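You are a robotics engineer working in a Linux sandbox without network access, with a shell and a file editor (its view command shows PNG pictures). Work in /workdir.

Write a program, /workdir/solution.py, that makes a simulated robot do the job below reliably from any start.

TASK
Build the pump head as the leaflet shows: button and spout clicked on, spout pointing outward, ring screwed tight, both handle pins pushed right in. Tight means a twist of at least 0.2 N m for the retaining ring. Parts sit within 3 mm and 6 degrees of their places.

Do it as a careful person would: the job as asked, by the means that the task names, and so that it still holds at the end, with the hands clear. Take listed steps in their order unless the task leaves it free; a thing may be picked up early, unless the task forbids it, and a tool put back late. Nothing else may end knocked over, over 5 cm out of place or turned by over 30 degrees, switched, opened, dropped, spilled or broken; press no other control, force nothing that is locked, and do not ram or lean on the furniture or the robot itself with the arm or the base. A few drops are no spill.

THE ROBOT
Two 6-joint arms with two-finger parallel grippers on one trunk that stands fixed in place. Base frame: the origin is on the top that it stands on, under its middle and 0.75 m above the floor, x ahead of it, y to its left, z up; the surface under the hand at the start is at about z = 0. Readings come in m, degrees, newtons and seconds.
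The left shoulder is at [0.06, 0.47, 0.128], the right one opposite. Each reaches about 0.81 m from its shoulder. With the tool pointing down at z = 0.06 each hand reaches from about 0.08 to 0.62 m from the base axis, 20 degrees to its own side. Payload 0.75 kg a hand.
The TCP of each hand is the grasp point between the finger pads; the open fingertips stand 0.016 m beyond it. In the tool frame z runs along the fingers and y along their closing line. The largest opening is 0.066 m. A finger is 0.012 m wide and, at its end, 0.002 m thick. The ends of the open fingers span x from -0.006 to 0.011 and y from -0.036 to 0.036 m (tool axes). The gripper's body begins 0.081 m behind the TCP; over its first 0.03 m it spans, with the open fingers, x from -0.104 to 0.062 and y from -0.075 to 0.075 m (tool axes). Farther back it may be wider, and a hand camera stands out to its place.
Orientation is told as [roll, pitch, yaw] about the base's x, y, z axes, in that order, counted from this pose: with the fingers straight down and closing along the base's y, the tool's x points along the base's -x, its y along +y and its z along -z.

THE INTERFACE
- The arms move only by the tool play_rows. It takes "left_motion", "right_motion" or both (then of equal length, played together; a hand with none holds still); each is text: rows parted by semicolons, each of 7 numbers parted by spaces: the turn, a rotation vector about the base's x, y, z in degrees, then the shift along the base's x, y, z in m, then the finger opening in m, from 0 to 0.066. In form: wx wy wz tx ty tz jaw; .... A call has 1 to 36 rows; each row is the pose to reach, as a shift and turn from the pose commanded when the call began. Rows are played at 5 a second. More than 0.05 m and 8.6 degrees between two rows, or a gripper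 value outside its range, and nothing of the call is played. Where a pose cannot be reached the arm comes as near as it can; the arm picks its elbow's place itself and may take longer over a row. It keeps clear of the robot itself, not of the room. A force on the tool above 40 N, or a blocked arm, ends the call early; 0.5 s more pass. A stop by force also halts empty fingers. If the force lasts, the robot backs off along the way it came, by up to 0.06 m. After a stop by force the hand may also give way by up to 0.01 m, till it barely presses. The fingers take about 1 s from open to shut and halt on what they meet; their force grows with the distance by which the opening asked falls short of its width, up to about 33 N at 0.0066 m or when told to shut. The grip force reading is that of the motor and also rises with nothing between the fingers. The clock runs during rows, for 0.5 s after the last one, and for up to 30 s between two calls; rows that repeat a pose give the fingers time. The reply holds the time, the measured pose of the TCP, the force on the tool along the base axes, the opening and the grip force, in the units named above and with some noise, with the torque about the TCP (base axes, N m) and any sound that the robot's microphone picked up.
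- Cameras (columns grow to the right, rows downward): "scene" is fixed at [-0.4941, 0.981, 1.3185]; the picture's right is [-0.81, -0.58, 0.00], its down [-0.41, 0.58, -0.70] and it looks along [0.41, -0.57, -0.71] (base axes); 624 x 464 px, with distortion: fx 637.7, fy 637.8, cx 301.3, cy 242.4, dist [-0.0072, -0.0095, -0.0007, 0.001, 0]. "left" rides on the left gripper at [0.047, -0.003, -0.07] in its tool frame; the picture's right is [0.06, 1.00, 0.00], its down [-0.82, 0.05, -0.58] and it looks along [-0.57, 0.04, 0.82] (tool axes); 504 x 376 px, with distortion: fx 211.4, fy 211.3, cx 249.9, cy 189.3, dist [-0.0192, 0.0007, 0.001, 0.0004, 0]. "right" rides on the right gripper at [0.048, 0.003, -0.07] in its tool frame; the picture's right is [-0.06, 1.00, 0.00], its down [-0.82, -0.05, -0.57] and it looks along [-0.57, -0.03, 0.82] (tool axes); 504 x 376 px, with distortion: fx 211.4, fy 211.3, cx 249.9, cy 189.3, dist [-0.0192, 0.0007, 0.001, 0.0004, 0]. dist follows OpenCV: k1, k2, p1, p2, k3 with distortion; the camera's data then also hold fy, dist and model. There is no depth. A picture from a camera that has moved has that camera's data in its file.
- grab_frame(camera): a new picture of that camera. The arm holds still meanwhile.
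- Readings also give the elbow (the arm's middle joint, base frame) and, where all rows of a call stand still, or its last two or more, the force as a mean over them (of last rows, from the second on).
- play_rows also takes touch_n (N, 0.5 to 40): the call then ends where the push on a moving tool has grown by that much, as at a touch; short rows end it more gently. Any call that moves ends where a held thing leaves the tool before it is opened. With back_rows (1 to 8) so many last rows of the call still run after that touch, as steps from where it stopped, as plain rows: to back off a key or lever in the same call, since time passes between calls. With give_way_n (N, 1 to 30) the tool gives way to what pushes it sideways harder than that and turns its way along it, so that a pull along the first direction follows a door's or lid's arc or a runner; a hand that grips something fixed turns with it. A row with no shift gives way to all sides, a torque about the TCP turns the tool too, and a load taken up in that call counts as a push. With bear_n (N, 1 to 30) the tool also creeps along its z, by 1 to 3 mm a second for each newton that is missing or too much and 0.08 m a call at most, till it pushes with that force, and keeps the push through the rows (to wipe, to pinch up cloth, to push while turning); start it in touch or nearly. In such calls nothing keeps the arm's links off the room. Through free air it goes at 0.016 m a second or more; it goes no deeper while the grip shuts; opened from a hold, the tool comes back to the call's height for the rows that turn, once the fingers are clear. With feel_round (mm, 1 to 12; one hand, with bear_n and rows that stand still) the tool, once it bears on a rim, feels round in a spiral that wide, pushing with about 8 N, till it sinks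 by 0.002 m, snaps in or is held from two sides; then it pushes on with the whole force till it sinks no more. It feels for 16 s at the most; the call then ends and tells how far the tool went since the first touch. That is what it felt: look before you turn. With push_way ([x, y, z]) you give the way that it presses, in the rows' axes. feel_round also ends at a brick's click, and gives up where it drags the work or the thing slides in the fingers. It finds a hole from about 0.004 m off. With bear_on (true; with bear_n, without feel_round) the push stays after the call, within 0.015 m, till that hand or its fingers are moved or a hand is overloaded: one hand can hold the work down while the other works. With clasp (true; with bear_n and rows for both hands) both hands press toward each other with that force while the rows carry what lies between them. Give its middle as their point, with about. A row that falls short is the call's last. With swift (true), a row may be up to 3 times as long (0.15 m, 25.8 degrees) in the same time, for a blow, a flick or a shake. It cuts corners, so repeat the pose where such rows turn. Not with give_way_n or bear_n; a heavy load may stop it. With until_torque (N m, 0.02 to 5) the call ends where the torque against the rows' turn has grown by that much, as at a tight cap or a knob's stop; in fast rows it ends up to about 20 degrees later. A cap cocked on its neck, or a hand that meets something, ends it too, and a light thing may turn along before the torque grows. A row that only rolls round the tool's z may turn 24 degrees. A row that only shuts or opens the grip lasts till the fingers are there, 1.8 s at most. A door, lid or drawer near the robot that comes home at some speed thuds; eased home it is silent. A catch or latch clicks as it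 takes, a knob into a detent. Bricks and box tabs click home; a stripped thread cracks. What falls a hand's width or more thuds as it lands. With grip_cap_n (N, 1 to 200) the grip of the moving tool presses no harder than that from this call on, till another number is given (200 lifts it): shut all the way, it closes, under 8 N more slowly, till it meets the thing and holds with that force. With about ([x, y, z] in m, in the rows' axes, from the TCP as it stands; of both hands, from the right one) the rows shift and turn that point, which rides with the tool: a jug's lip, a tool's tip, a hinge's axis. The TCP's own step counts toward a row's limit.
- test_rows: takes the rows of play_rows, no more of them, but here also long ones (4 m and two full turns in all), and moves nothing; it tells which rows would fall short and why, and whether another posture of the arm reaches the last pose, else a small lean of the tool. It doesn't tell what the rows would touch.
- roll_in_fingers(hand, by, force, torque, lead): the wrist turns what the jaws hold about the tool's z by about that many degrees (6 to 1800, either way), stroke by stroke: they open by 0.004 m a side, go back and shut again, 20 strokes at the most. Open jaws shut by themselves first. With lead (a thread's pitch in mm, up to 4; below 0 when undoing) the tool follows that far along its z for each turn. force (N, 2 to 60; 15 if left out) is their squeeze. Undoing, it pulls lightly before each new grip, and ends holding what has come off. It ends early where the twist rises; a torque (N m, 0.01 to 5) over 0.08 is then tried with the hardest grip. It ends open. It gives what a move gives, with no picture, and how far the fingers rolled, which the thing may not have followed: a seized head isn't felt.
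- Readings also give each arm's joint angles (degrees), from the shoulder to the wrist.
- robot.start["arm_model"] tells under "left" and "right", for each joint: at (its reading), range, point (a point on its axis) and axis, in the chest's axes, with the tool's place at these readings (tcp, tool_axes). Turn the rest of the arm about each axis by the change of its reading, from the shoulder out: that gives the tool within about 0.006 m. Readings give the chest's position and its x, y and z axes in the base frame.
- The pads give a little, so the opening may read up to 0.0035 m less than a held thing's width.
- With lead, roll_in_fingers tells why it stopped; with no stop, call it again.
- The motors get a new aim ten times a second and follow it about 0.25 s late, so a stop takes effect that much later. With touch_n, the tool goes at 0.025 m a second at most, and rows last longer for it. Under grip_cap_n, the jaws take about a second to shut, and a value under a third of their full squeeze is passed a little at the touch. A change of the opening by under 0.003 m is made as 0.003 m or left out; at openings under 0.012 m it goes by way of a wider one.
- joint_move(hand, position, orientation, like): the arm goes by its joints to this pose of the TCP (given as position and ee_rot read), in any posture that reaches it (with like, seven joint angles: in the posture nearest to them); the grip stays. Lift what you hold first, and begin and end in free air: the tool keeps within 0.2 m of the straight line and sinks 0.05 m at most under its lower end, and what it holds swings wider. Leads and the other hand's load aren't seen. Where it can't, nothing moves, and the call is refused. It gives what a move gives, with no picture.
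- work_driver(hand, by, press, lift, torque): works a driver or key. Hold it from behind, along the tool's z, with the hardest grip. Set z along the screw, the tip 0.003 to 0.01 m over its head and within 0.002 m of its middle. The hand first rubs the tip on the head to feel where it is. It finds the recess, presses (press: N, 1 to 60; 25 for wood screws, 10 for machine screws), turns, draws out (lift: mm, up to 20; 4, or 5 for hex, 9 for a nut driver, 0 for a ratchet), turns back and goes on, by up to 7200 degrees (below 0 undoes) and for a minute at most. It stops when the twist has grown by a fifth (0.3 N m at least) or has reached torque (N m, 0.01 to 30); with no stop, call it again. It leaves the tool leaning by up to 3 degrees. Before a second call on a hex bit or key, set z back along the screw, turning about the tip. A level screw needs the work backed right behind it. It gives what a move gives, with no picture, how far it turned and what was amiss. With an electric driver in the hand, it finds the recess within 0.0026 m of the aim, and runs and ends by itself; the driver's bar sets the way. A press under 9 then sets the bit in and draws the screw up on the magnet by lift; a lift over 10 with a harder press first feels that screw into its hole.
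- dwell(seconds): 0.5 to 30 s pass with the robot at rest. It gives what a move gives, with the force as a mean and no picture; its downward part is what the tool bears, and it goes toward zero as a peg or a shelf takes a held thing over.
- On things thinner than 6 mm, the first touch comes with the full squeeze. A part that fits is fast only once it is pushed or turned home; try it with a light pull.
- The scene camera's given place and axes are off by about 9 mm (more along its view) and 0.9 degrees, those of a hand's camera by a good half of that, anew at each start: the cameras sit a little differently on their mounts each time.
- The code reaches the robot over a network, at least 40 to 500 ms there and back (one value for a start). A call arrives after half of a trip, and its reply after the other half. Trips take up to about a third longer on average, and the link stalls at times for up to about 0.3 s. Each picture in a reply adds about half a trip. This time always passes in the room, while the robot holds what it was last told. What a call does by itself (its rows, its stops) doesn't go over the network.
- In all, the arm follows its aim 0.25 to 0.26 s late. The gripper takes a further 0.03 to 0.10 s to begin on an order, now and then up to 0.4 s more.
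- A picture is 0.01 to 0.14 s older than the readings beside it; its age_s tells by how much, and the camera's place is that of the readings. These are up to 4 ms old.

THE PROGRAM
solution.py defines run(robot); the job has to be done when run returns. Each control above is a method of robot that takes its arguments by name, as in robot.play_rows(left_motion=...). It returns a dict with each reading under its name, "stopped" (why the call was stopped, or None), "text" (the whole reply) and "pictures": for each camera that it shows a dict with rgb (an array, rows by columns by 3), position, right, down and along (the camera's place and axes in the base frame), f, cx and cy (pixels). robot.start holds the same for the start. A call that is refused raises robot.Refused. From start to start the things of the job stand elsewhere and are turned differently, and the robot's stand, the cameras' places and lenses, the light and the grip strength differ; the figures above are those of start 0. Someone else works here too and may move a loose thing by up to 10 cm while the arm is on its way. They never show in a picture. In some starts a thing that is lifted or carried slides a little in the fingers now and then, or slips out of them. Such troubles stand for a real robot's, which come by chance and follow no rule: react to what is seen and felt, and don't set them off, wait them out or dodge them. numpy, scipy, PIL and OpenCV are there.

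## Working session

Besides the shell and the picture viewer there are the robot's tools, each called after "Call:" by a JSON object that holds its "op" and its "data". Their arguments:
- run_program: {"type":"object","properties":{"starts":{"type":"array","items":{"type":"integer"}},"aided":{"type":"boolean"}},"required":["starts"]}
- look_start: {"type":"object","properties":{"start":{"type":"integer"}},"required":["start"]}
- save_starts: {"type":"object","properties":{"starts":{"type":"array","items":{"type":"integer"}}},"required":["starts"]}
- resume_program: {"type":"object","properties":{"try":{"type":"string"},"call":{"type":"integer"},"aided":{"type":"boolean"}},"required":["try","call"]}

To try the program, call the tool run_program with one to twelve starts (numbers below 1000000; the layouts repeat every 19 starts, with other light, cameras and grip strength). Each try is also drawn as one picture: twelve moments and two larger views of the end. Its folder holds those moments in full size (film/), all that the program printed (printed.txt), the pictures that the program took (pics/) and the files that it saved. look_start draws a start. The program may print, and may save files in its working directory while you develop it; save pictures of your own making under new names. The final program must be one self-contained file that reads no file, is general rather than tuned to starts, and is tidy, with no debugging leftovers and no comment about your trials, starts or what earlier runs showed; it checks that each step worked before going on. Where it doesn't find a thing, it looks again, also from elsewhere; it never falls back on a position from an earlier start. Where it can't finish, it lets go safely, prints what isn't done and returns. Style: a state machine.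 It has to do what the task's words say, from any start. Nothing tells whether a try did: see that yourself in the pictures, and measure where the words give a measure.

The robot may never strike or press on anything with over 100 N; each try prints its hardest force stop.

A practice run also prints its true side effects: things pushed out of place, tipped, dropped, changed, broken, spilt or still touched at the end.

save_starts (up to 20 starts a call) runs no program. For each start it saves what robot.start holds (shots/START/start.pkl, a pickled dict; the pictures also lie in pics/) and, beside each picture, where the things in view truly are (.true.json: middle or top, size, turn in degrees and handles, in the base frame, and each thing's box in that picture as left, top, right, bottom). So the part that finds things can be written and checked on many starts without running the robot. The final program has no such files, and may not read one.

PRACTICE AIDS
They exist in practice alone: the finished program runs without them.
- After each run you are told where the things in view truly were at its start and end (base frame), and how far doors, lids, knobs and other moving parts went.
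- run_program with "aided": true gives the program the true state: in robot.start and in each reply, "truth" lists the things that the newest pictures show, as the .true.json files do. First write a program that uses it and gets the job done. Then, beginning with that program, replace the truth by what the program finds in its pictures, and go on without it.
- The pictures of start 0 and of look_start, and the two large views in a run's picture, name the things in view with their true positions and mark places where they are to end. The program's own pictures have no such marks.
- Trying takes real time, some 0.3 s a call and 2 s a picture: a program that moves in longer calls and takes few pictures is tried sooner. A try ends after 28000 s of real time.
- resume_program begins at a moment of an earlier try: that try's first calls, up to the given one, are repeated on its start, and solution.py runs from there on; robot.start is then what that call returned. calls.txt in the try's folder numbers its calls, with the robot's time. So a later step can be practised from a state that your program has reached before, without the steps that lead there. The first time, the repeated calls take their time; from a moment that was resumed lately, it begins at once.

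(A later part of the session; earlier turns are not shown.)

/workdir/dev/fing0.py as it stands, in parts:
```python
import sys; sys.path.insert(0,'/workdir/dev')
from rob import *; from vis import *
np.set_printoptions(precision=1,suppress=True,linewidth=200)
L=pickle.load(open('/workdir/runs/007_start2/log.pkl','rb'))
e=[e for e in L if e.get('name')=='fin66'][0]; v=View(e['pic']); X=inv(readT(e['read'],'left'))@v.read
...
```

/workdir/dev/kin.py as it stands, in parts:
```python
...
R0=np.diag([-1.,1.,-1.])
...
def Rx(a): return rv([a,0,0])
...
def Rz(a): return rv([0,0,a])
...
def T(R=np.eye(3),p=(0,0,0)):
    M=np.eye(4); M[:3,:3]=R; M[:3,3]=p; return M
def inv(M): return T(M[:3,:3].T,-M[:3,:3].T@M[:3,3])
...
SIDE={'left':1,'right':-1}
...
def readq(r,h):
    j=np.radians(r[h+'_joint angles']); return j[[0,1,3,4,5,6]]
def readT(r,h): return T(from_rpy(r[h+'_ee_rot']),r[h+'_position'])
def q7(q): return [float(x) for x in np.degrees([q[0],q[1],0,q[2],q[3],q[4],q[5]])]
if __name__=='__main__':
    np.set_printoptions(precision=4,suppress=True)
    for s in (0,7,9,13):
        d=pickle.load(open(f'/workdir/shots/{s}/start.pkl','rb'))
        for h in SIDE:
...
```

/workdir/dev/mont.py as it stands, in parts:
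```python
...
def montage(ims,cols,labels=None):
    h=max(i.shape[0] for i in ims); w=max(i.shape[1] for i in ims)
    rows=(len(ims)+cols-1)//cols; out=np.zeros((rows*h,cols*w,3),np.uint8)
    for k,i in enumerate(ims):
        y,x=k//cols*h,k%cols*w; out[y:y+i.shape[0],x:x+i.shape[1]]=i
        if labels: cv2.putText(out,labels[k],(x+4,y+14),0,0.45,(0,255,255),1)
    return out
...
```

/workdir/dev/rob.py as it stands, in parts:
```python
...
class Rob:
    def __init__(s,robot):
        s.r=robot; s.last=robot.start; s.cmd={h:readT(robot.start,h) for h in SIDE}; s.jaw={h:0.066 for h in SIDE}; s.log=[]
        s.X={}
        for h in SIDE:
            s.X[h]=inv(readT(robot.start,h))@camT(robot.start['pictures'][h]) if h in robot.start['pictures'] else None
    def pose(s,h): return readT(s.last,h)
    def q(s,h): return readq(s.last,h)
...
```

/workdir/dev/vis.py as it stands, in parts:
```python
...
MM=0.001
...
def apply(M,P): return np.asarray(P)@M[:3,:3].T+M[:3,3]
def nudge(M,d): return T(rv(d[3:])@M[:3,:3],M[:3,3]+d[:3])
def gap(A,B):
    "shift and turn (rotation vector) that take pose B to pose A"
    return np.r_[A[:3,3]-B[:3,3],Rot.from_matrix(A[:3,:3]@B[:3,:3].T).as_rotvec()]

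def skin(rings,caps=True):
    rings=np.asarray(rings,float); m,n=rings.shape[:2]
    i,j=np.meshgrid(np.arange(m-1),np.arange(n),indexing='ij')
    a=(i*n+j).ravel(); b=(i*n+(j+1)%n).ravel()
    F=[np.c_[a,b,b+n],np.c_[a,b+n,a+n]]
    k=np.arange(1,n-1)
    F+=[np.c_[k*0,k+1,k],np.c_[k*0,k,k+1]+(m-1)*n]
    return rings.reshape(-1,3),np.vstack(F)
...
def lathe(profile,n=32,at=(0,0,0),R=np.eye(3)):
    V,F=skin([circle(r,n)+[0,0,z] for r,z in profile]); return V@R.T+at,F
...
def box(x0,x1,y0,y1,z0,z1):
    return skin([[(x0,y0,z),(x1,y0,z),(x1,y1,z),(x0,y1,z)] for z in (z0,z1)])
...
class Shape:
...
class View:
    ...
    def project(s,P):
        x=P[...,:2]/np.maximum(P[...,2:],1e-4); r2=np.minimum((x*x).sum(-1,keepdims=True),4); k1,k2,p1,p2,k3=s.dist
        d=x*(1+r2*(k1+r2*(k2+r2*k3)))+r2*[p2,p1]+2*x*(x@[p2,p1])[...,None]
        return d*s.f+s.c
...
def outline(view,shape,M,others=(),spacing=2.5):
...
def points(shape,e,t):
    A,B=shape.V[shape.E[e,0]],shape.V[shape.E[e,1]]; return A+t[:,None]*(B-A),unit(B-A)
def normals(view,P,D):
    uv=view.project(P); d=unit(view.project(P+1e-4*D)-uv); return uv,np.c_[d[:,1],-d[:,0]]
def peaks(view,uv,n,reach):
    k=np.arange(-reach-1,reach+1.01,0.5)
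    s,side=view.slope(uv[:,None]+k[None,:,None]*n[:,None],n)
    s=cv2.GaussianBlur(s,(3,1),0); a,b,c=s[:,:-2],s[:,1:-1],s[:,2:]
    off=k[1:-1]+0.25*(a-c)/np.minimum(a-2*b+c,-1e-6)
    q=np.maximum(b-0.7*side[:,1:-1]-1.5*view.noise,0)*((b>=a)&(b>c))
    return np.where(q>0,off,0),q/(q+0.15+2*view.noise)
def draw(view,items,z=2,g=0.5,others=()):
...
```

```bash
cd /workdir; cat >> dev/vis.py <<'E'

class Node:
    "a rigid pose that an adjustment may change"
    def __init__(s,M,free=True): s.M=M.copy(); s.free=free
class Sight:
    "a shape (placed by offset on node) as seen in a view taken from the camera node"
    def __init__(s,view,cam,shape,node,offset=np.eye(4),weight=1.0):
        s.view,s.cam,s.shape,s.node,s.offset,s.weight=view,cam,shape,node,offset,weight; s.score=0; s.count=0
    def pose(s): return inv(s.cam.M)@s.node.M@s.offset
def tie(a,b,M,sigma):
    "prior: node a stands at pose M in the frame of node b; sigma in mm and degrees, along and about b's axes"
    W=1/(np.asarray(sigma,float)*np.repeat([MM,np.pi/180],3))
    return (a,b),lambda:W*gap(inv(b.M)@a.M,M)
WORLD=Node(np.eye(4),False)
def adjust(sights,ties=(),reaches=(8,4,2),pick=None,extra=None):
    nodes=[]
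    for n in [n for s in sights for n in (s.cam,s.node)]+[n for t in ties for n in t[0]]:
        if n.free and n not in nodes: nodes.append(n)
    col={n:slice(6*i,6*i+6) for i,n in enumerate(nodes)}; N=6*len(nodes)
    for reach in reaches:
        live=[s for s in sights if s.weight>0]
        for s in sights: s.tris=apply(s.pose(),s.shape.V)[s.shape.F]
        for s in live:
            s.e,s.t,contour=outline(s.view,s.shape,s.pose(),[o.tris for o in sights if o.view is s.view and o is not s])
            s.P,D=points(s.shape,s.e,s.t); s.trust=np.where(contour,1,0.4)
            if pick: s.trust=s.trust*pick(s)
            s.count=len(s.P)
            if s.count:
                M=s.pose(); s.uv,s.n=normals(s.view,apply(M,s.P),D@M[:3,:3].T); s.off,s.q=peaks(s.view,s.uv,s.n,reach)
        live=[s for s in live if s.count]
        for width in np.maximum(reach*np.array([0.6,0.4,0.3,0.2,0.2]),0.5):
            H=np.eye(N)*1e-3; g=np.zeros(N)
            for s in live:
                P=apply(s.pose(),s.P); now=np.sum((s.view.project(P)-s.uv)*s.n,1)
                d=s.off-now[:,None]; like=s.q/(1+(d/width)**2); k=like.argmax(1); i=np.arange(len(k))
                s.r=d[i,k]; s.w=s.weight*s.trust*like[i,k]/(1+(s.r/width)**2)/(1+width*width)
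                s.fit=s.q[i,k]*np.exp(-0.5*(s.r/0.8)**2)
                s.score=float(np.sum(s.fit*s.trust)/max(s.trust.sum(),1))
                nf=s.n*s.view.f; G=(np.c_[nf,-np.sum(nf*P[:,:2],1)/P[:,2]]/P[:,2:])@s.cam.M[:3,:3].T; s.G=G
                X=apply(s.cam.M,P); J=np.zeros((len(P),N))
                for n,sign in ((s.node,1),(s.cam,-1)):
                    if n.free: J[:,col[n]]+=sign*np.c_[G,np.cross(X-n.M[:3,3],G)]
                s.J=J; H+=J.T@(J*s.w[:,None]); g+=J.T@(s.w*s.r)
            for ns,res in ties:
                r=res(); J=np.zeros((len(r),N))
                for n in ns:
                    if not n.free: continue
                    M=n.M
                    for i in range(6):
                        n.M=nudge(M,np.eye(6)[i]*1e-6); J[:,col[n].start+i]=(res()-r)/1e-6
                    n.M=M
                H+=J.T@J; g-=J.T@r
            step=np.linalg.solve(H,g) if extra is None else extra(live,H,g)
            for n in nodes: n.M=nudge(n.M,step[col[n]])
    C=np.linalg.inv(H)
    for n in nodes: n.cov=C[col[n],col[n]]
E
cat > dev/cal.py <<'E'
from vis import *
class Dims:
    "fits the numbers of a shape along with the poses"
    def __init__(s,build,p,free,sig=1.5):
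        s.build,s.p,s.free,s.p0,s.sig=build,dict(p),list(free),dict(p),sig; s.shapes=build(s.p)
    def __call__(s,live,H,g):
        N=len(g); K=len(s.free); HH=np.zeros((N+K,N+K)); HH[:N,:N]=H; gg=np.r_[g,np.zeros(K)]
        dV=[[ (b.V-a.V)/0.01 for a,b in zip(s.shapes,s.build({**s.p,k:s.p[k]+0.01}))] for k in s.free]
        for o in live:
            if o.shape not in s.shapes: continue
            i=s.shapes.index(o.shape); E=o.shape.E[o.e]; G=o.G@(o.node.M@o.offset)[:3,:3]
            J=np.stack([np.sum(G*(d[i][E[:,0]]*(1-o.t[:,None])+d[i][E[:,1]]*o.t[:,None]),1) for d in dV],1)
            HH[N:,N:]+=J.T@(J*o.w[:,None]); X=o.J.T@(J*o.w[:,None]); HH[:N,N:]+=X; HH[N:,:N]+=X.T; gg[N:]+=J.T@(o.w*o.r)
        HH[N:,N:]+=np.eye(K)/s.sig**2; gg[N:]+=np.array([s.p0[k]-s.p[k] for k in s.free])/s.sig**2
        x=np.linalg.solve(HH,gg); s.sd=np.sqrt(np.diag(np.linalg.inv(HH))[N:])
        for k,d in zip(s.free,x[N:]): s.p[k]+=d
        for a,b in zip(s.shapes,s.build(s.p)): a.V=b.V; a.N=b.N
        for o in live: o.P=points(o.shape,o.e,o.t)[0]
        return x[:N]
    def show(s): print(', '.join(f'{k}={s.p[k]:.2f}({d:.2f})' for k,d in zip(s.free,s.sd)))
E
cat > dev/fing1.py <<'E'
import sys,time; sys.path.insert(0,'/workdir/dev')
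from rob import *; from cal import *; from mont import *
np.set_printoptions(precision=2,suppress=True,linewidth=200)
P=dict(xf=-2.5,xn=6.8,sf=-0.36,sn=0.17,yi=0,si=0.05,yo=1.2,so=0.2,yi2=0,si2=0.05,kink=-35,bulge=10)
def build(p):
    out=[]
    for sg in (1,-1):
        rings=[]
        for z,b in ((16,0),(p['kink'],0),(p['kink']-4,0.55),(p['kink']-10,0.95),(p['kink']-16,1),(p['kink']-23,0.6),(-80,0.0)):
            d=16-z; xf=p['xf']+p['sf']*min(d,72); xn=p['xn']+p['sn']*min(d,72)+b*p['bulge']; yo=p['yo']+p['so']*d
            r=[(xf,p['yi']+p['si']*d,z),(xn,p['yi2']+p['si2']*d,z),(xn,yo,z),(xf,yo,z)]
            r=np.array(r)*[1,sg,1]; rings.append(r if sg>0 else r[::-1])
        out.append(Shape(skin(rings[::-1])))
    return out
D=Dims(build,P,['xf','xn','sf','sn','yi','si','yo','so','yi2','si2'],3)
XN={'left':T(np.array([[0.0609,0.9981,0],[-0.8157,0.0498,-0.5763],[-0.575,0.035,0.8174]]).T,[0.047,-0.003,-0.07]),
    'right':T(np.array([[-0.0609,0.9981,0],[-0.8157,-0.0498,-0.5763],[-0.575,-0.035,0.8174]]).T,[0.0475,0.003,-0.07])}
sights=[];ties=[];cams=[]
def add(pic,r,h,cam=None):
    v=View(pic); X=inv(readT(r,h))@v.read
    if cam is None:
        cam=Node(X); ties.append(tie(cam,WORLD,X,[3,3,3,0.3,0.3,0.3])); cams.append((h,cam,X))
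    w=r[h+'_gripper_width']
    for s,sg in zip(D.shapes,(1,-1)): sights.append(Sight(v,cam,s,WORLD,T(p=[0,sg*w/2,0])))
    return cam
for run in ('007_start2','007_start21'):
    cam=None
    for e in pickle.load(open(f'/workdir/runs/{run}/log.pkl','rb')):
        if e.get('name','') in('fin66','fin50','fin35','fin20','fin10'): cam=add(e['pic'],e['read'],'left',cam)
for s in range(19):
    d=pickle.load(open(f'/workdir/shots/{s}/start.pkl','rb'))
    for h in SIDE: add(d['pictures'][h],d,h)
pick=lambda s:(s.trust==1)*((s.P[:,2]>-0.032)|(s.P[:,0]<-0.01)&(abs(s.P[:,1])<0.008)&(s.P[:,2]>-0.05))
t=time.time()
adjust(sights[:20],ties[:2],(30,20,10,5),pick)
adjust(sights[:20],ties[:2],(10,5,5,3,3),pick,D); D.show()
for i in range(2,len(ties)): adjust(sights[20+2*i-4:20+2*i-2],ties[i:i+1],(40,30,20,10,5),pick)
adjust(sights,ties,(5,3,3,2),pick,D); D.show(); print(time.time()-t)
G=np.array([gap(c.M,X)*np.repeat([1000,57.3],3) for h,c,X in cams]); print(G[:12]); print(G.mean(0),G.std(0)); print(np.array([s.score for s in sights]))
ims=[draw(sights[i].view,[(s.shape,s.pose()) for s in sights[i:i+2]],1.5) for i in (0,4,8,22)]
cv2.imwrite('/workdir/v/a.png',montage(ims,2))
E
python3 dev/fing1.py
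```

```text
xf=-3.73(1.59), xn=6.43(1.59), sf=-0.37(0.01), sn=0.23(0.01), yi=-0.18(0.19), si=0.10(0.00), yo=-0.12(0.18), so=0.10(0.00), yi2=-0.10(0.57), si2=0.08(0.01)
xf=-2.98(0.49), xn=8.97(0.48), sf=-0.37(0.00), sn=0.19(0.00), yi=-0.04(0.08), si=0.10(0.00), yo=-0.04(0.08), so=0.10(0.00), yi2=0.50(0.16), si2=0.04(0.01)
5.130200386047363
[[ 2.83  0.02  1.93 -0.12 -0.05 -0.17]
 [ 2.43  1.77  3.46 -0.27  0.11  0.39]
 [ 4.44  0.59 -0.34 -0.03  0.04  0.  ]
 [-3.57  7.06  2.24 -0.11  0.07 -0.11]
 [-1.52  1.09 -1.9  -0.11  0.02  0.03]
 [ 1.62 -0.79  2.19  0.32 -0.16 -0.1 ]
 [ 2.59  0.94  1.67 -0.03  0.01 -0.01]
 [-3.06 -0.35  2.59  0.21 -0.04 -0.13]
 [ 4.48 -1.59  1.3   0.05  0.04  0.  ]
 [-0.8   1.07 -5.53  0.01 -0.08 -0.01]
 [ 4.08  1.75  0.77 -0.1   0.13 -0.01]
 [-1.74 -0.94  3.14  0.07  0.06 -0.04]]
[-0.04  0.73 -0.09 -0.   -0.   -0.02] [2.69 2.45 2.67 0.19 0.12 0.11]
[0.61 0.84 0.6  0.82 0.65 0.81 0.66 0.65 0.64 0.57 0.1  0.   0.09 0.   0.12 0.01 0.12 0.07 0.16 0.04 0.12 0.61 0.11 0.66 0.66 0.15 0.7  0.65 0.55 0.81 0.59 0.8  0.11 0.34 0.16 0.71 0.09 0.71 0.62
 0.62 0.55 0.82 0.6  0.83 0.55 0.11 0.6  0.73 0.71 0.6  0.56 0.67 0.62 0.78 0.59 0.81 0.6  0.81 0.55 0.44 0.57 0.82 0.68 0.59 0.59 0.59 0.57 0.75 0.24 0.54 0.59 0.41 0.58 0.79 0.58 0.8  0.58 0.81
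 0.69 0.6  0.62 0.54 0.68 0.65 0.58 0.81 0.66 0.65 0.59 0.72 0.6  0.73 0.6  0.78 0.71 0.61]
```

View /workdir/v/a.png

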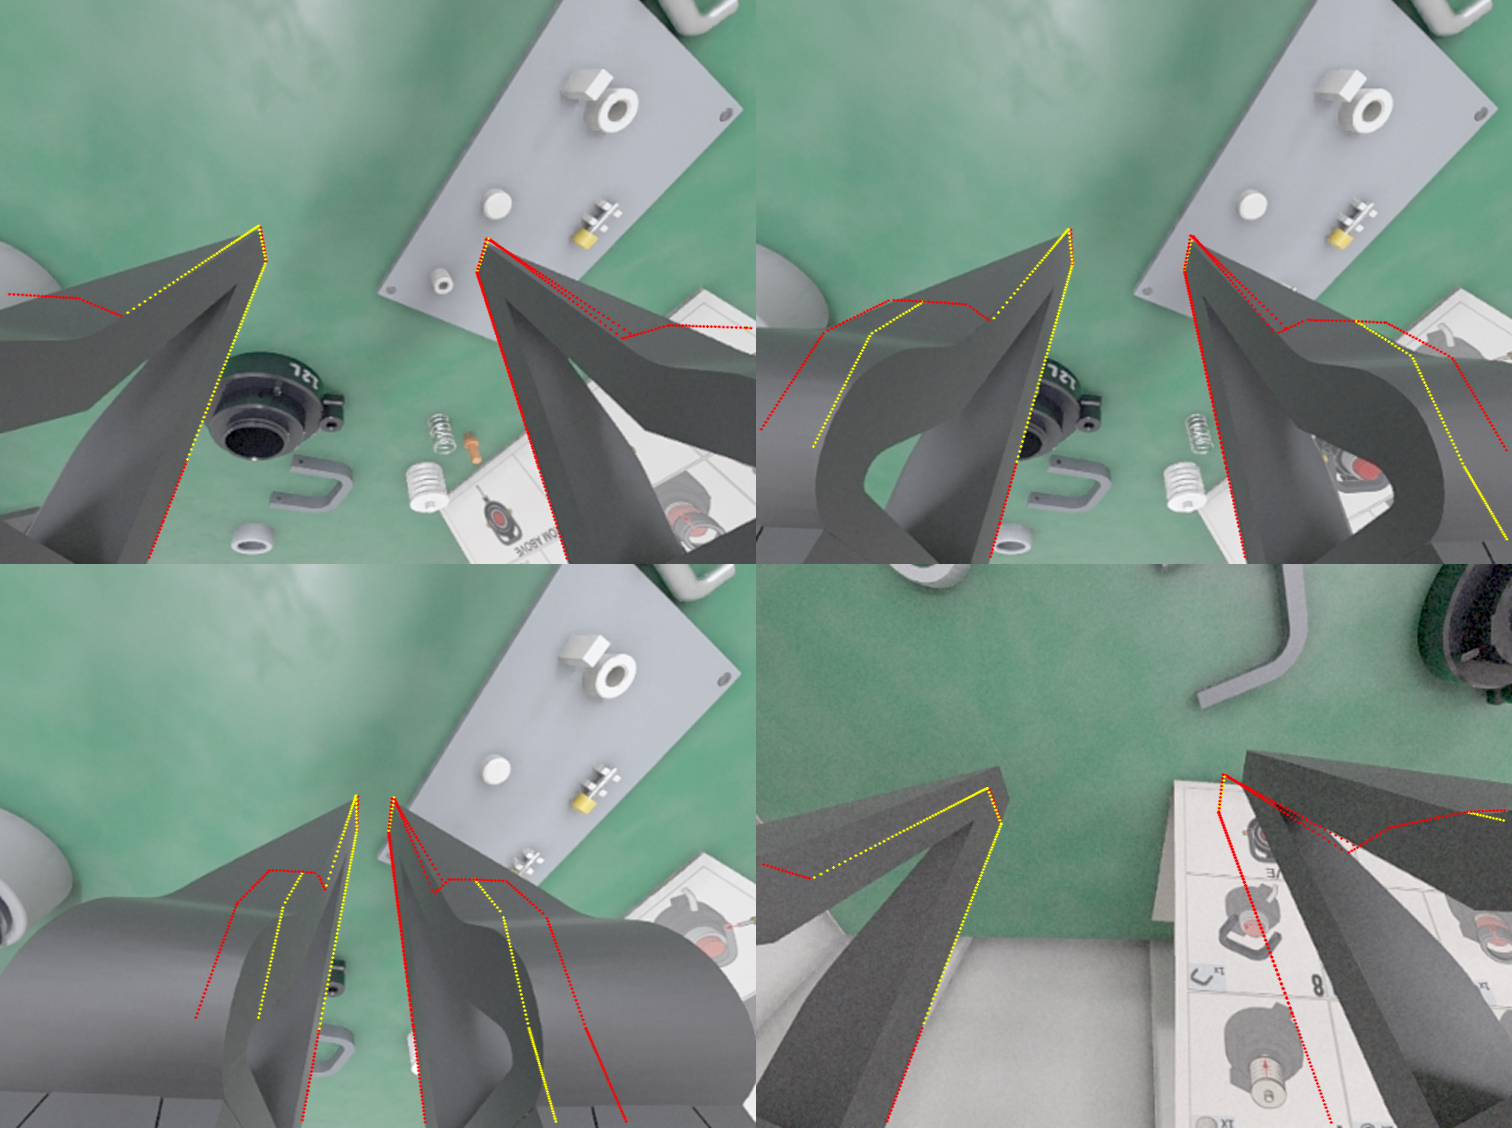

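```bash
cd /workdir; cat >> dev/vis.py <<'E'
def field(view,blur):
    "edge direction (as a doubled angle) times edge strength, spread over blur pixels"
    if not hasattr(view,'fields'): view.fields={}
    if blur not in view.fields:
        xx,yy,xy=(view.gx**2).sum(2),(view.gy**2).sum(2),(view.gx*view.gy).sum(2)
        F=np.dstack([xx-yy,2*xy])/(xx+yy+(0.12+3*view.noise)**2)[...,None]
        view.fields[blur]=cv2.GaussianBlur(F.astype(np.float32),(0,0),blur)*(1+0.5*blur)
    return view.fields[blur]
def support(view,P,D,shifts,blur):
    "mean edge evidence under camera-frame points P (running along D) for each camera-frame shift"
    uv,n=normals(view,P,D); at=view.project(P[None]+shifts[:,None]).astype(np.float32)
    F=cv2.remap(field(view,blur),at,None,cv2.INTER_LINEAR)
    return (F[...,0]*(n[:,0]**2-n[:,1]**2)+F[...,1]*2*n[:,0]*n[:,1]).mean(1)
def grid(*spans):
    return np.stack(np.meshgrid(*[np.arange(-int(r/s),int(r/s)+1)*s for r,s in spans],indexing='ij'),-1).reshape(-1,len(spans))
E
python3 - <<'E'
import re
s=open('/workdir/dev/fing1.py').read()
s=s.replace("P=dict(xf=-2.5,xn=6.8,sf=-0.36,sn=0.17,yi=0,si=0.05,yo=1.2,so=0.2,yi2=0,si2=0.05,kink=-35,bulge=10)","P=dict(xf=-2.0,xn=7.4,sf=-0.37,sn=0.17,yi=0,si=0.1,yo=1.2,so=0.45,yi2=0,si2=0.125,kink=-36,bulge=7)")
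s=s.replace("'yi2','si2'],3)","],3)").replace("(xn,p['yi2']+p['si2']*d,z)","(xn,p['yi']+(p['si']+0.02)*d,z)")
s=s.replace("adjust(sights[:20],ties[:2],(30,20,10,5),pick)\nadjust(sights[:20],ties[:2],(10,5,5,3,3),pick,D); D.show()","""
def coarse(ss):
    Ps=[];Ds=[]
    for s in ss:
        M=s.pose(); e,t,c=outline(s.view,s.shape,M,spacing=5); s.P,Dd=points(s.shape,e,t); s.trust=c*1.0; k=pick(s)>0
        Ps.append(apply(M,s.P[k])); Ds.append(Dd[k]@M[:3,:3].T)
    sh=grid((9,1),(9,1),(9,1.5))*MM; sc=support(ss[0].view,np.vstack(Ps),np.vstack(Ds),sh,2)
    cam=ss[0].cam; cam.M=cam.M@T(p=-sh[sc.argmax()])
for i in (0,10): coarse(sights[i:i+2])
adjust(sights[:20],ties[:2],(10,10,5,5,3,3),pick,D); D.show()""")
s=s.replace("adjust(sights[20+2*i-4:20+2*i-2],ties[i:i+1],(40,30,20,10,5),pick)","coarse(sights[20+2*i-4:20+2*i-2]); adjust(sights[20+2*i-4:20+2*i-2],ties[i:i+1],(5,3),pick)")
open('/workdir/dev/fing1.py','w').write(s)
E
python3 dev/fing1.py
```

```text
xf=-0.52(1.51), xn=9.31(1.51), sf=-0.36(0.01), sn=0.20(0.00), yi=-0.05(0.05), si=0.10(0.00), yo=1.97(0.25), so=0.43(0.01)
xf=-1.40(0.47), xn=8.36(0.47), sf=-0.36(0.00), sn=0.20(0.00), yi=-0.04(0.04), si=0.10(0.00), yo=2.04(0.16), so=0.43(0.01)
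6.450739145278931
[[  4.2   -0.56   1.86  -0.3   -0.02  -0.54]
 [-10.23   1.33  10.2   -0.37   0.68   0.1 ]
 [ -3.15  -3.12   0.24  -0.04  -0.03   0.45]
 [-10.47   1.71   3.08  -0.23  -0.05   0.15]
 [ -6.02   4.41   5.32  -0.15   0.29  -0.41]
 [  2.5   -0.51  -1.96   0.28  -0.3    0.08]
 [  4.1    0.07   1.88  -0.3   -0.12  -0.49]
 [ -1.51  -0.44   2.52   0.19  -0.04  -0.18]
 [ -1.84  -5.24  -6.55  -0.12  -0.03  -0.41]
 [ -1.86  -1.3    0.66   0.25   0.08  -0.29]
 [ -3.23  -2.11   0.66  -0.19  -0.09   0.23]
 [ -1.    -0.57  -1.54   0.2    0.13   0.16]]
[-0.04  0.07 -0.53 -0.06 -0.01 -0.11] [3.81 2.96 4.04 0.24 0.23 0.31]
[0.9  0.78 0.88 0.79 0.88 0.79 0.86 0.72 0.84 0.72 0.87 0.81 0.87 0.85 0.87 0.8  0.82 0.76 0.74 0.72 0.8  0.77 0.79 0.63 0.78 0.63 0.83 0.76 0.85 0.81 0.85 0.74 0.81 0.85 0.85 0.66 0.84 0.75 0.82
 0.77 0.78 0.81 0.84 0.78 0.83 0.67 0.84 0.72 0.86 0.83 0.84 0.82 0.88 0.85 0.83 0.81 0.85 0.85 0.88 0.79 0.83 0.71 0.82 0.7  0.85 0.81 0.82 0.69 0.85 0.81 0.87 0.78 0.83 0.79 0.83 0.77 0.86 0.8
 0.84 0.8  0.75 0.71 0.79 0.79 0.8  0.75 0.77 0.78 0.86 0.75 0.85 0.79 0.88 0.75 0.74 0.8 ]
```

View /workdir/v/a.png

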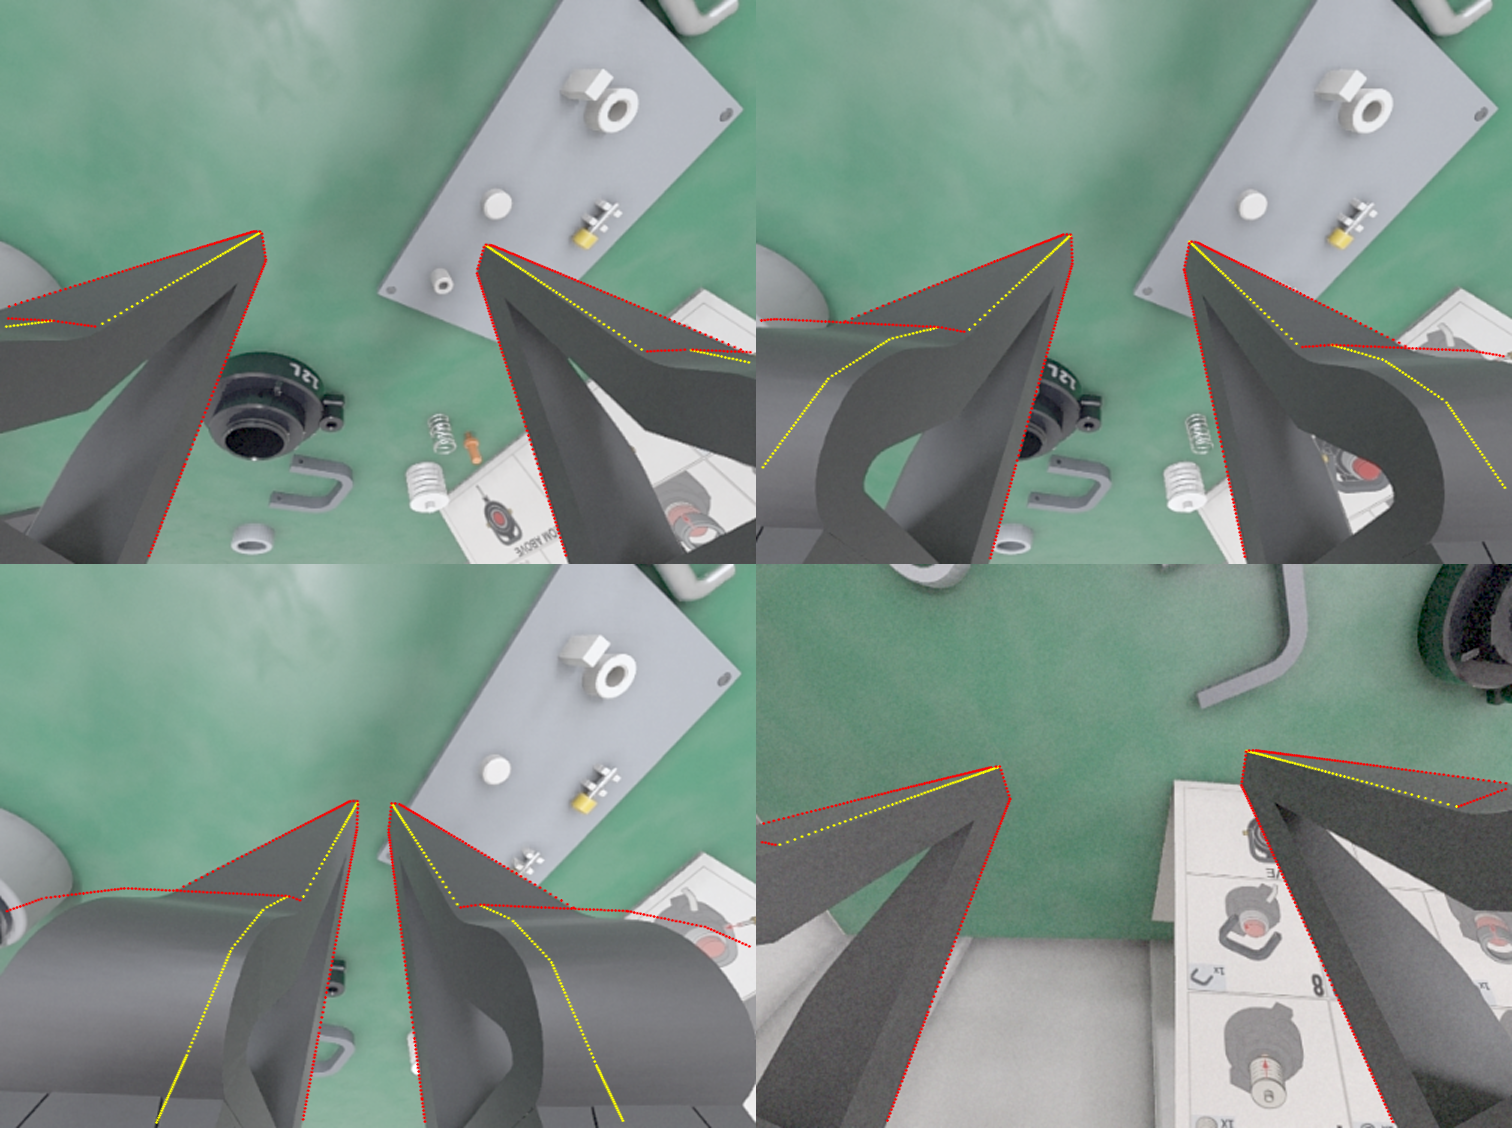

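```bash
cd /workdir; cat > dev/hand.py <<'E'
from vis import *
def finger(sg):
    rings=[]
    for z,b in ((16,0),(-37,0),(-41,3.2),(-47,6),(-53,7),(-60,5),(-80,0)):
        d=16-z; xf=-1.9-0.36*min(d,72); xn=7.9+0.2*min(d,72)+b; yo=2.0+0.43*min(d,60)
        r=np.array([(xf,0.1*d,z),(xn,0.12*d,z),(xn,yo,z),(xf,yo,z)])*[1,sg,1]; rings.append(r[::sg])
    return Shape(skin(rings[::-1]))
FINGERS=[(finger(1),1),(finger(-1),-1)]
def finger_sights(view,cam,tool,w,weight=0):
    return [Sight(view,cam,s,tool,T(p=[0,sg*w/2,0]),weight) for s,sg in FINGERS]
def finger_pick(s): return (s.trust==1)*((s.P[:,2]>-0.032)|(s.P[:,0]<-0.01)&(abs(s.P[:,1])<0.009)&(s.P[:,2]>-0.05))
def calibrate(views,X):
    cam=Node(X); ss=[s for v,w in views for s in finger_sights(v,cam,WORLD,w,1)]
    sh=grid((13,1),(13,1),(13,1.5))*MM; sc=0
    for s in ss:
        M=s.pose(); e,t,c=outline(s.view,s.shape,M,spacing=6); s.P,D=points(s.shape,e,t); s.trust=c*1.0; k=finger_pick(s)>0
        sc=sc+support(s.view,apply(M,s.P[k]),D[k]@M[:3,:3].T,sh,2)
    cam.M=cam.M@T(p=-sh[sc.argmax()])
    adjust(ss,[tie(cam,WORLD,X,[5,5,5,0.35,0.35,0.35])],(5,3,2),finger_pick)
    return cam.M,np.mean([s.score for s in ss])
E
cat > dev/hous1.py <<'E'
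import sys,time; sys.path.insert(0,'/workdir/dev')
from rob import *; from cal import *; from mont import *; from hand import *
np.set_printoptions(precision=2,suppress=True,linewidth=200)
P=dict(R0=55,H0=26,c0=1.5,R1=40,H1=44,c1=1.5,R2=26.5,H2=54,Rb=24.5,Zf=16,Rs=7.5,Zs=19,Rh=3.5,xt=-76,yt=15,zt0=12,zt1=26,xb=65,Rk=10.5,zk=33,Rkh=5,xk=75,yk=11,zk0=11,zk1=20,yf=42,xf=8,zf=43,xs0=10,xs1=14,ys=54,zs=34,zp=34,Rp=2.6)
def build(p):
    g=type('o',(),p)
    body=lathe([(g.R0,0),(g.R0,g.H0-g.c0),(g.R0-g.c0,g.H0),(g.R1,g.H0),(g.R1,g.H1-g.c1),(g.R1-g.c1,g.H1),(g.R2,g.H1),(g.R2,g.H2-0.6),(g.R2-0.6,g.H2),(g.Rb+0.3,g.H2),(g.Rb,g.H2-0.3),(g.Rb,g.Zf),(g.Rs,g.Zf),(g.Rs,g.Zs),(g.Rh,g.Zs),(g.Rh,5)],48)
    sock=lathe([(g.Rk,g.zk1-1),(g.Rk,g.zk-0.7),(g.Rk-0.7,g.zk),(g.Rkh,g.zk),(g.Rkh,g.zk1+1)],24,(g.xb,0,0))
    ps=[body,sock,box(g.xt,-50,-g.yt,g.yt,g.zt0,g.zt1),box(50,g.xk,-g.yk,g.yk,g.zk0,g.zk1),box(-g.xf,g.xf,36,g.yf,25,g.zf),box(-g.xf,g.xf,-g.yf,-36,25,g.zf),
        box(g.xs0,g.xs1,42,g.ys,25,g.zs),box(g.xs0,g.xs1,-g.ys,-42,25,g.zs)]
    for sg in (1,-1): ps.append(lathe([(g.Rp,g.yf-1),(g.Rp,g.yf+0.05)],16,(0,0,g.zp),Rx(-sg*np.pi/2)))
    return [Shape(*ps)]
if __name__=='__main__':
    D=Dims(build,P,list(P),2)
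    L=[e for e in pickle.load(open('/workdir/runs/006_start2/log.pkl','rb')) if (e.get('name') or '').startswith('hous')]
    h='left'; v=View(L[0]['pic']); X0=inv(readT(L[0]['read'],h))@v.read
    X,sc=calibrate([(View(e['pic']),0.066) for e in L[:3]],X0); print(gap(X,X0)*np.repeat([1000,57.3],3),sc)
    H=Node(T(Rz(np.radians(17)),[0.272,0.025,0]),False); S=[];ties=[];cams=[]
    for e in L:
        v=View(e['pic']); tool=v.read@inv(X0); cam=Node(tool@X); 
        s=Sight(v,cam,D.shapes[0],H); fs=finger_sights(v,cam,cam,0.066)
        for f in fs: f.offset=inv(X)@f.offset
        M=s.pose(); ee,t,c=outline(v,s.shape,M,[apply(f.pose(),f.shape.V)[f.shape.F] for f in fs],4); Pp,Dd=points(s.shape,ee[c],t[c])
        sh=grid((16,1.5),(16,1.5),(12,3))*MM; sc=support(v,apply(M,Pp),Dd@M[:3,:3].T,sh,2); cam.M=cam.M@T(p=-sh[sc.argmax()])
        tt=tie(cam,WORLD,tool@X,[10,10,10,4,4,4]); adjust([s]+fs,[tt],(8,6,4)); S.append([s]+fs); ties.append(tt); cams.append((cam,tool,e))
    D.free=[k for k in P if k not in('H2',)]
    adjust(sum(S,[]),ties,(6,5,4,3,3,2,2),None,D); D.show()
    for (cam,tool,e),s in zip(cams,S):
        print(e['name'],np.degrees(readq(e['read'],h)),gap(cam.M@inv(X),tool)*np.repeat([1000,57.3],3),'%.2f'%s[0].score)
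    ims=[draw(s[0].view,[(o.shape,o.pose()) for o in s],2.4,0.45)[130:730,290:910] for s in S]
    cv2.imwrite('/workdir/v/a.png',montage([ims[i] for i in (0,2,7,8,10,12)],3))
    pickle.dump(D.p,open('/workdir/dev/hous.pkl','wb'))
E
python3 dev/hous1.py
```

```text
[ 4.2  -0.89  1.77 -0.32 -0.19 -0.64] 0.764811775461014
R0=56.52(0.20), H0=27.21(0.23), c0=2.16(0.29), R1=40.56(0.13), H1=43.89(0.10), c1=-0.01(0.04), R2=26.78(0.12), Rb=25.39(0.09), Zf=16.67(1.13), Rs=7.85(0.22), Zs=19.46(0.44), Rh=5.23(0.28), xt=-75.11(0.25), yt=15.34(0.10), zt0=8.41(0.33), zt1=25.76(0.25), xb=64.67(0.23), Rk=11.59(0.12), zk=30.81(0.23), Rkh=6.24(0.13), xk=75.09(0.30), yk=9.50(0.26), zk0=10.78(0.42), zk1=21.81(0.59), yf=41.52(0.16), xf=9.18(0.16), zf=43.83(0.17), xs0=10.34(0.17), xs1=14.74(0.18), ys=52.14(0.24), zs=35.03(0.22), zp=34.86(0.29), Rp=2.48(0.19)
hous01 [ 64.1  42.3  52.    1.6 106.    4.4] [ 6.54  2.35 -1.95  2.43 -2.61 -0.36] 0.44
hous02 [64.9 24.2 83.6  0.1 73.3  4.9] [ 6.53  2.83 -2.37  2.37 -2.41 -1.29] 0.52
hous03 [67.4 25.4 81.2  0.1 73.8 47.4] [ 6.35  2.71 -2.64  2.47 -2.9  -1.21] 0.54
hous04 [68.3 29.9 73.8  0.3 76.7 88.1] [ 5.73  2.31 -2.65  2.52 -2.95 -1.2 ] 0.56
hous05 [ 67.5  34.5  65.9   0.2  79.9 127. ] [ 3.97  4.01  0.17  0.24 -3.05 -0.98] 0.36
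hous06 [ 62.5  25.2  82.3  -0.1  73.7 -37.3] [ 6.83  2.5  -2.23  2.57 -2.08 -1.22] 0.51
hous07 [ 60.8  28.4  76.2  -0.1  75.8 -79. ] [ 6.42  2.25 -2.22  2.89 -2.17 -0.97] 0.50
hous08 [  60.9   33.1   68.3    0.1   78.8 -119. ] [ 5.94  1.51 -1.91  2.88 -2.45 -1.18] 0.52
hous11 [ 66.8   5.7 116.3  -5.2  33.7  10.4] [ 2.83  1.81 -3.29  2.26 -2.22 -1.99] 0.54
hous12 [ 54.6   8.7 112.1  21.7  40.9 -49.6] [ 1.25  3.52 -5.28  2.63 -1.52 -2.37] 0.52
hous13 [ 47.8  19.4  96.4  27.3  59.7 -85.4] [ 1.96  4.18 -5.79  3.19 -1.4  -2.01] 0.54
hous15 [ 69.3   0.6 138.2  64.1  -7.3 -57. ] [-5.65 -1.69 -3.97  0.9  -1.73 -2.66] 0.56
hous16 [  45.1    6.1  130.8   76.1   31.  -109.3] [-5.53  1.27 -5.11  2.65 -0.4  -3.4 ] 0.54
```

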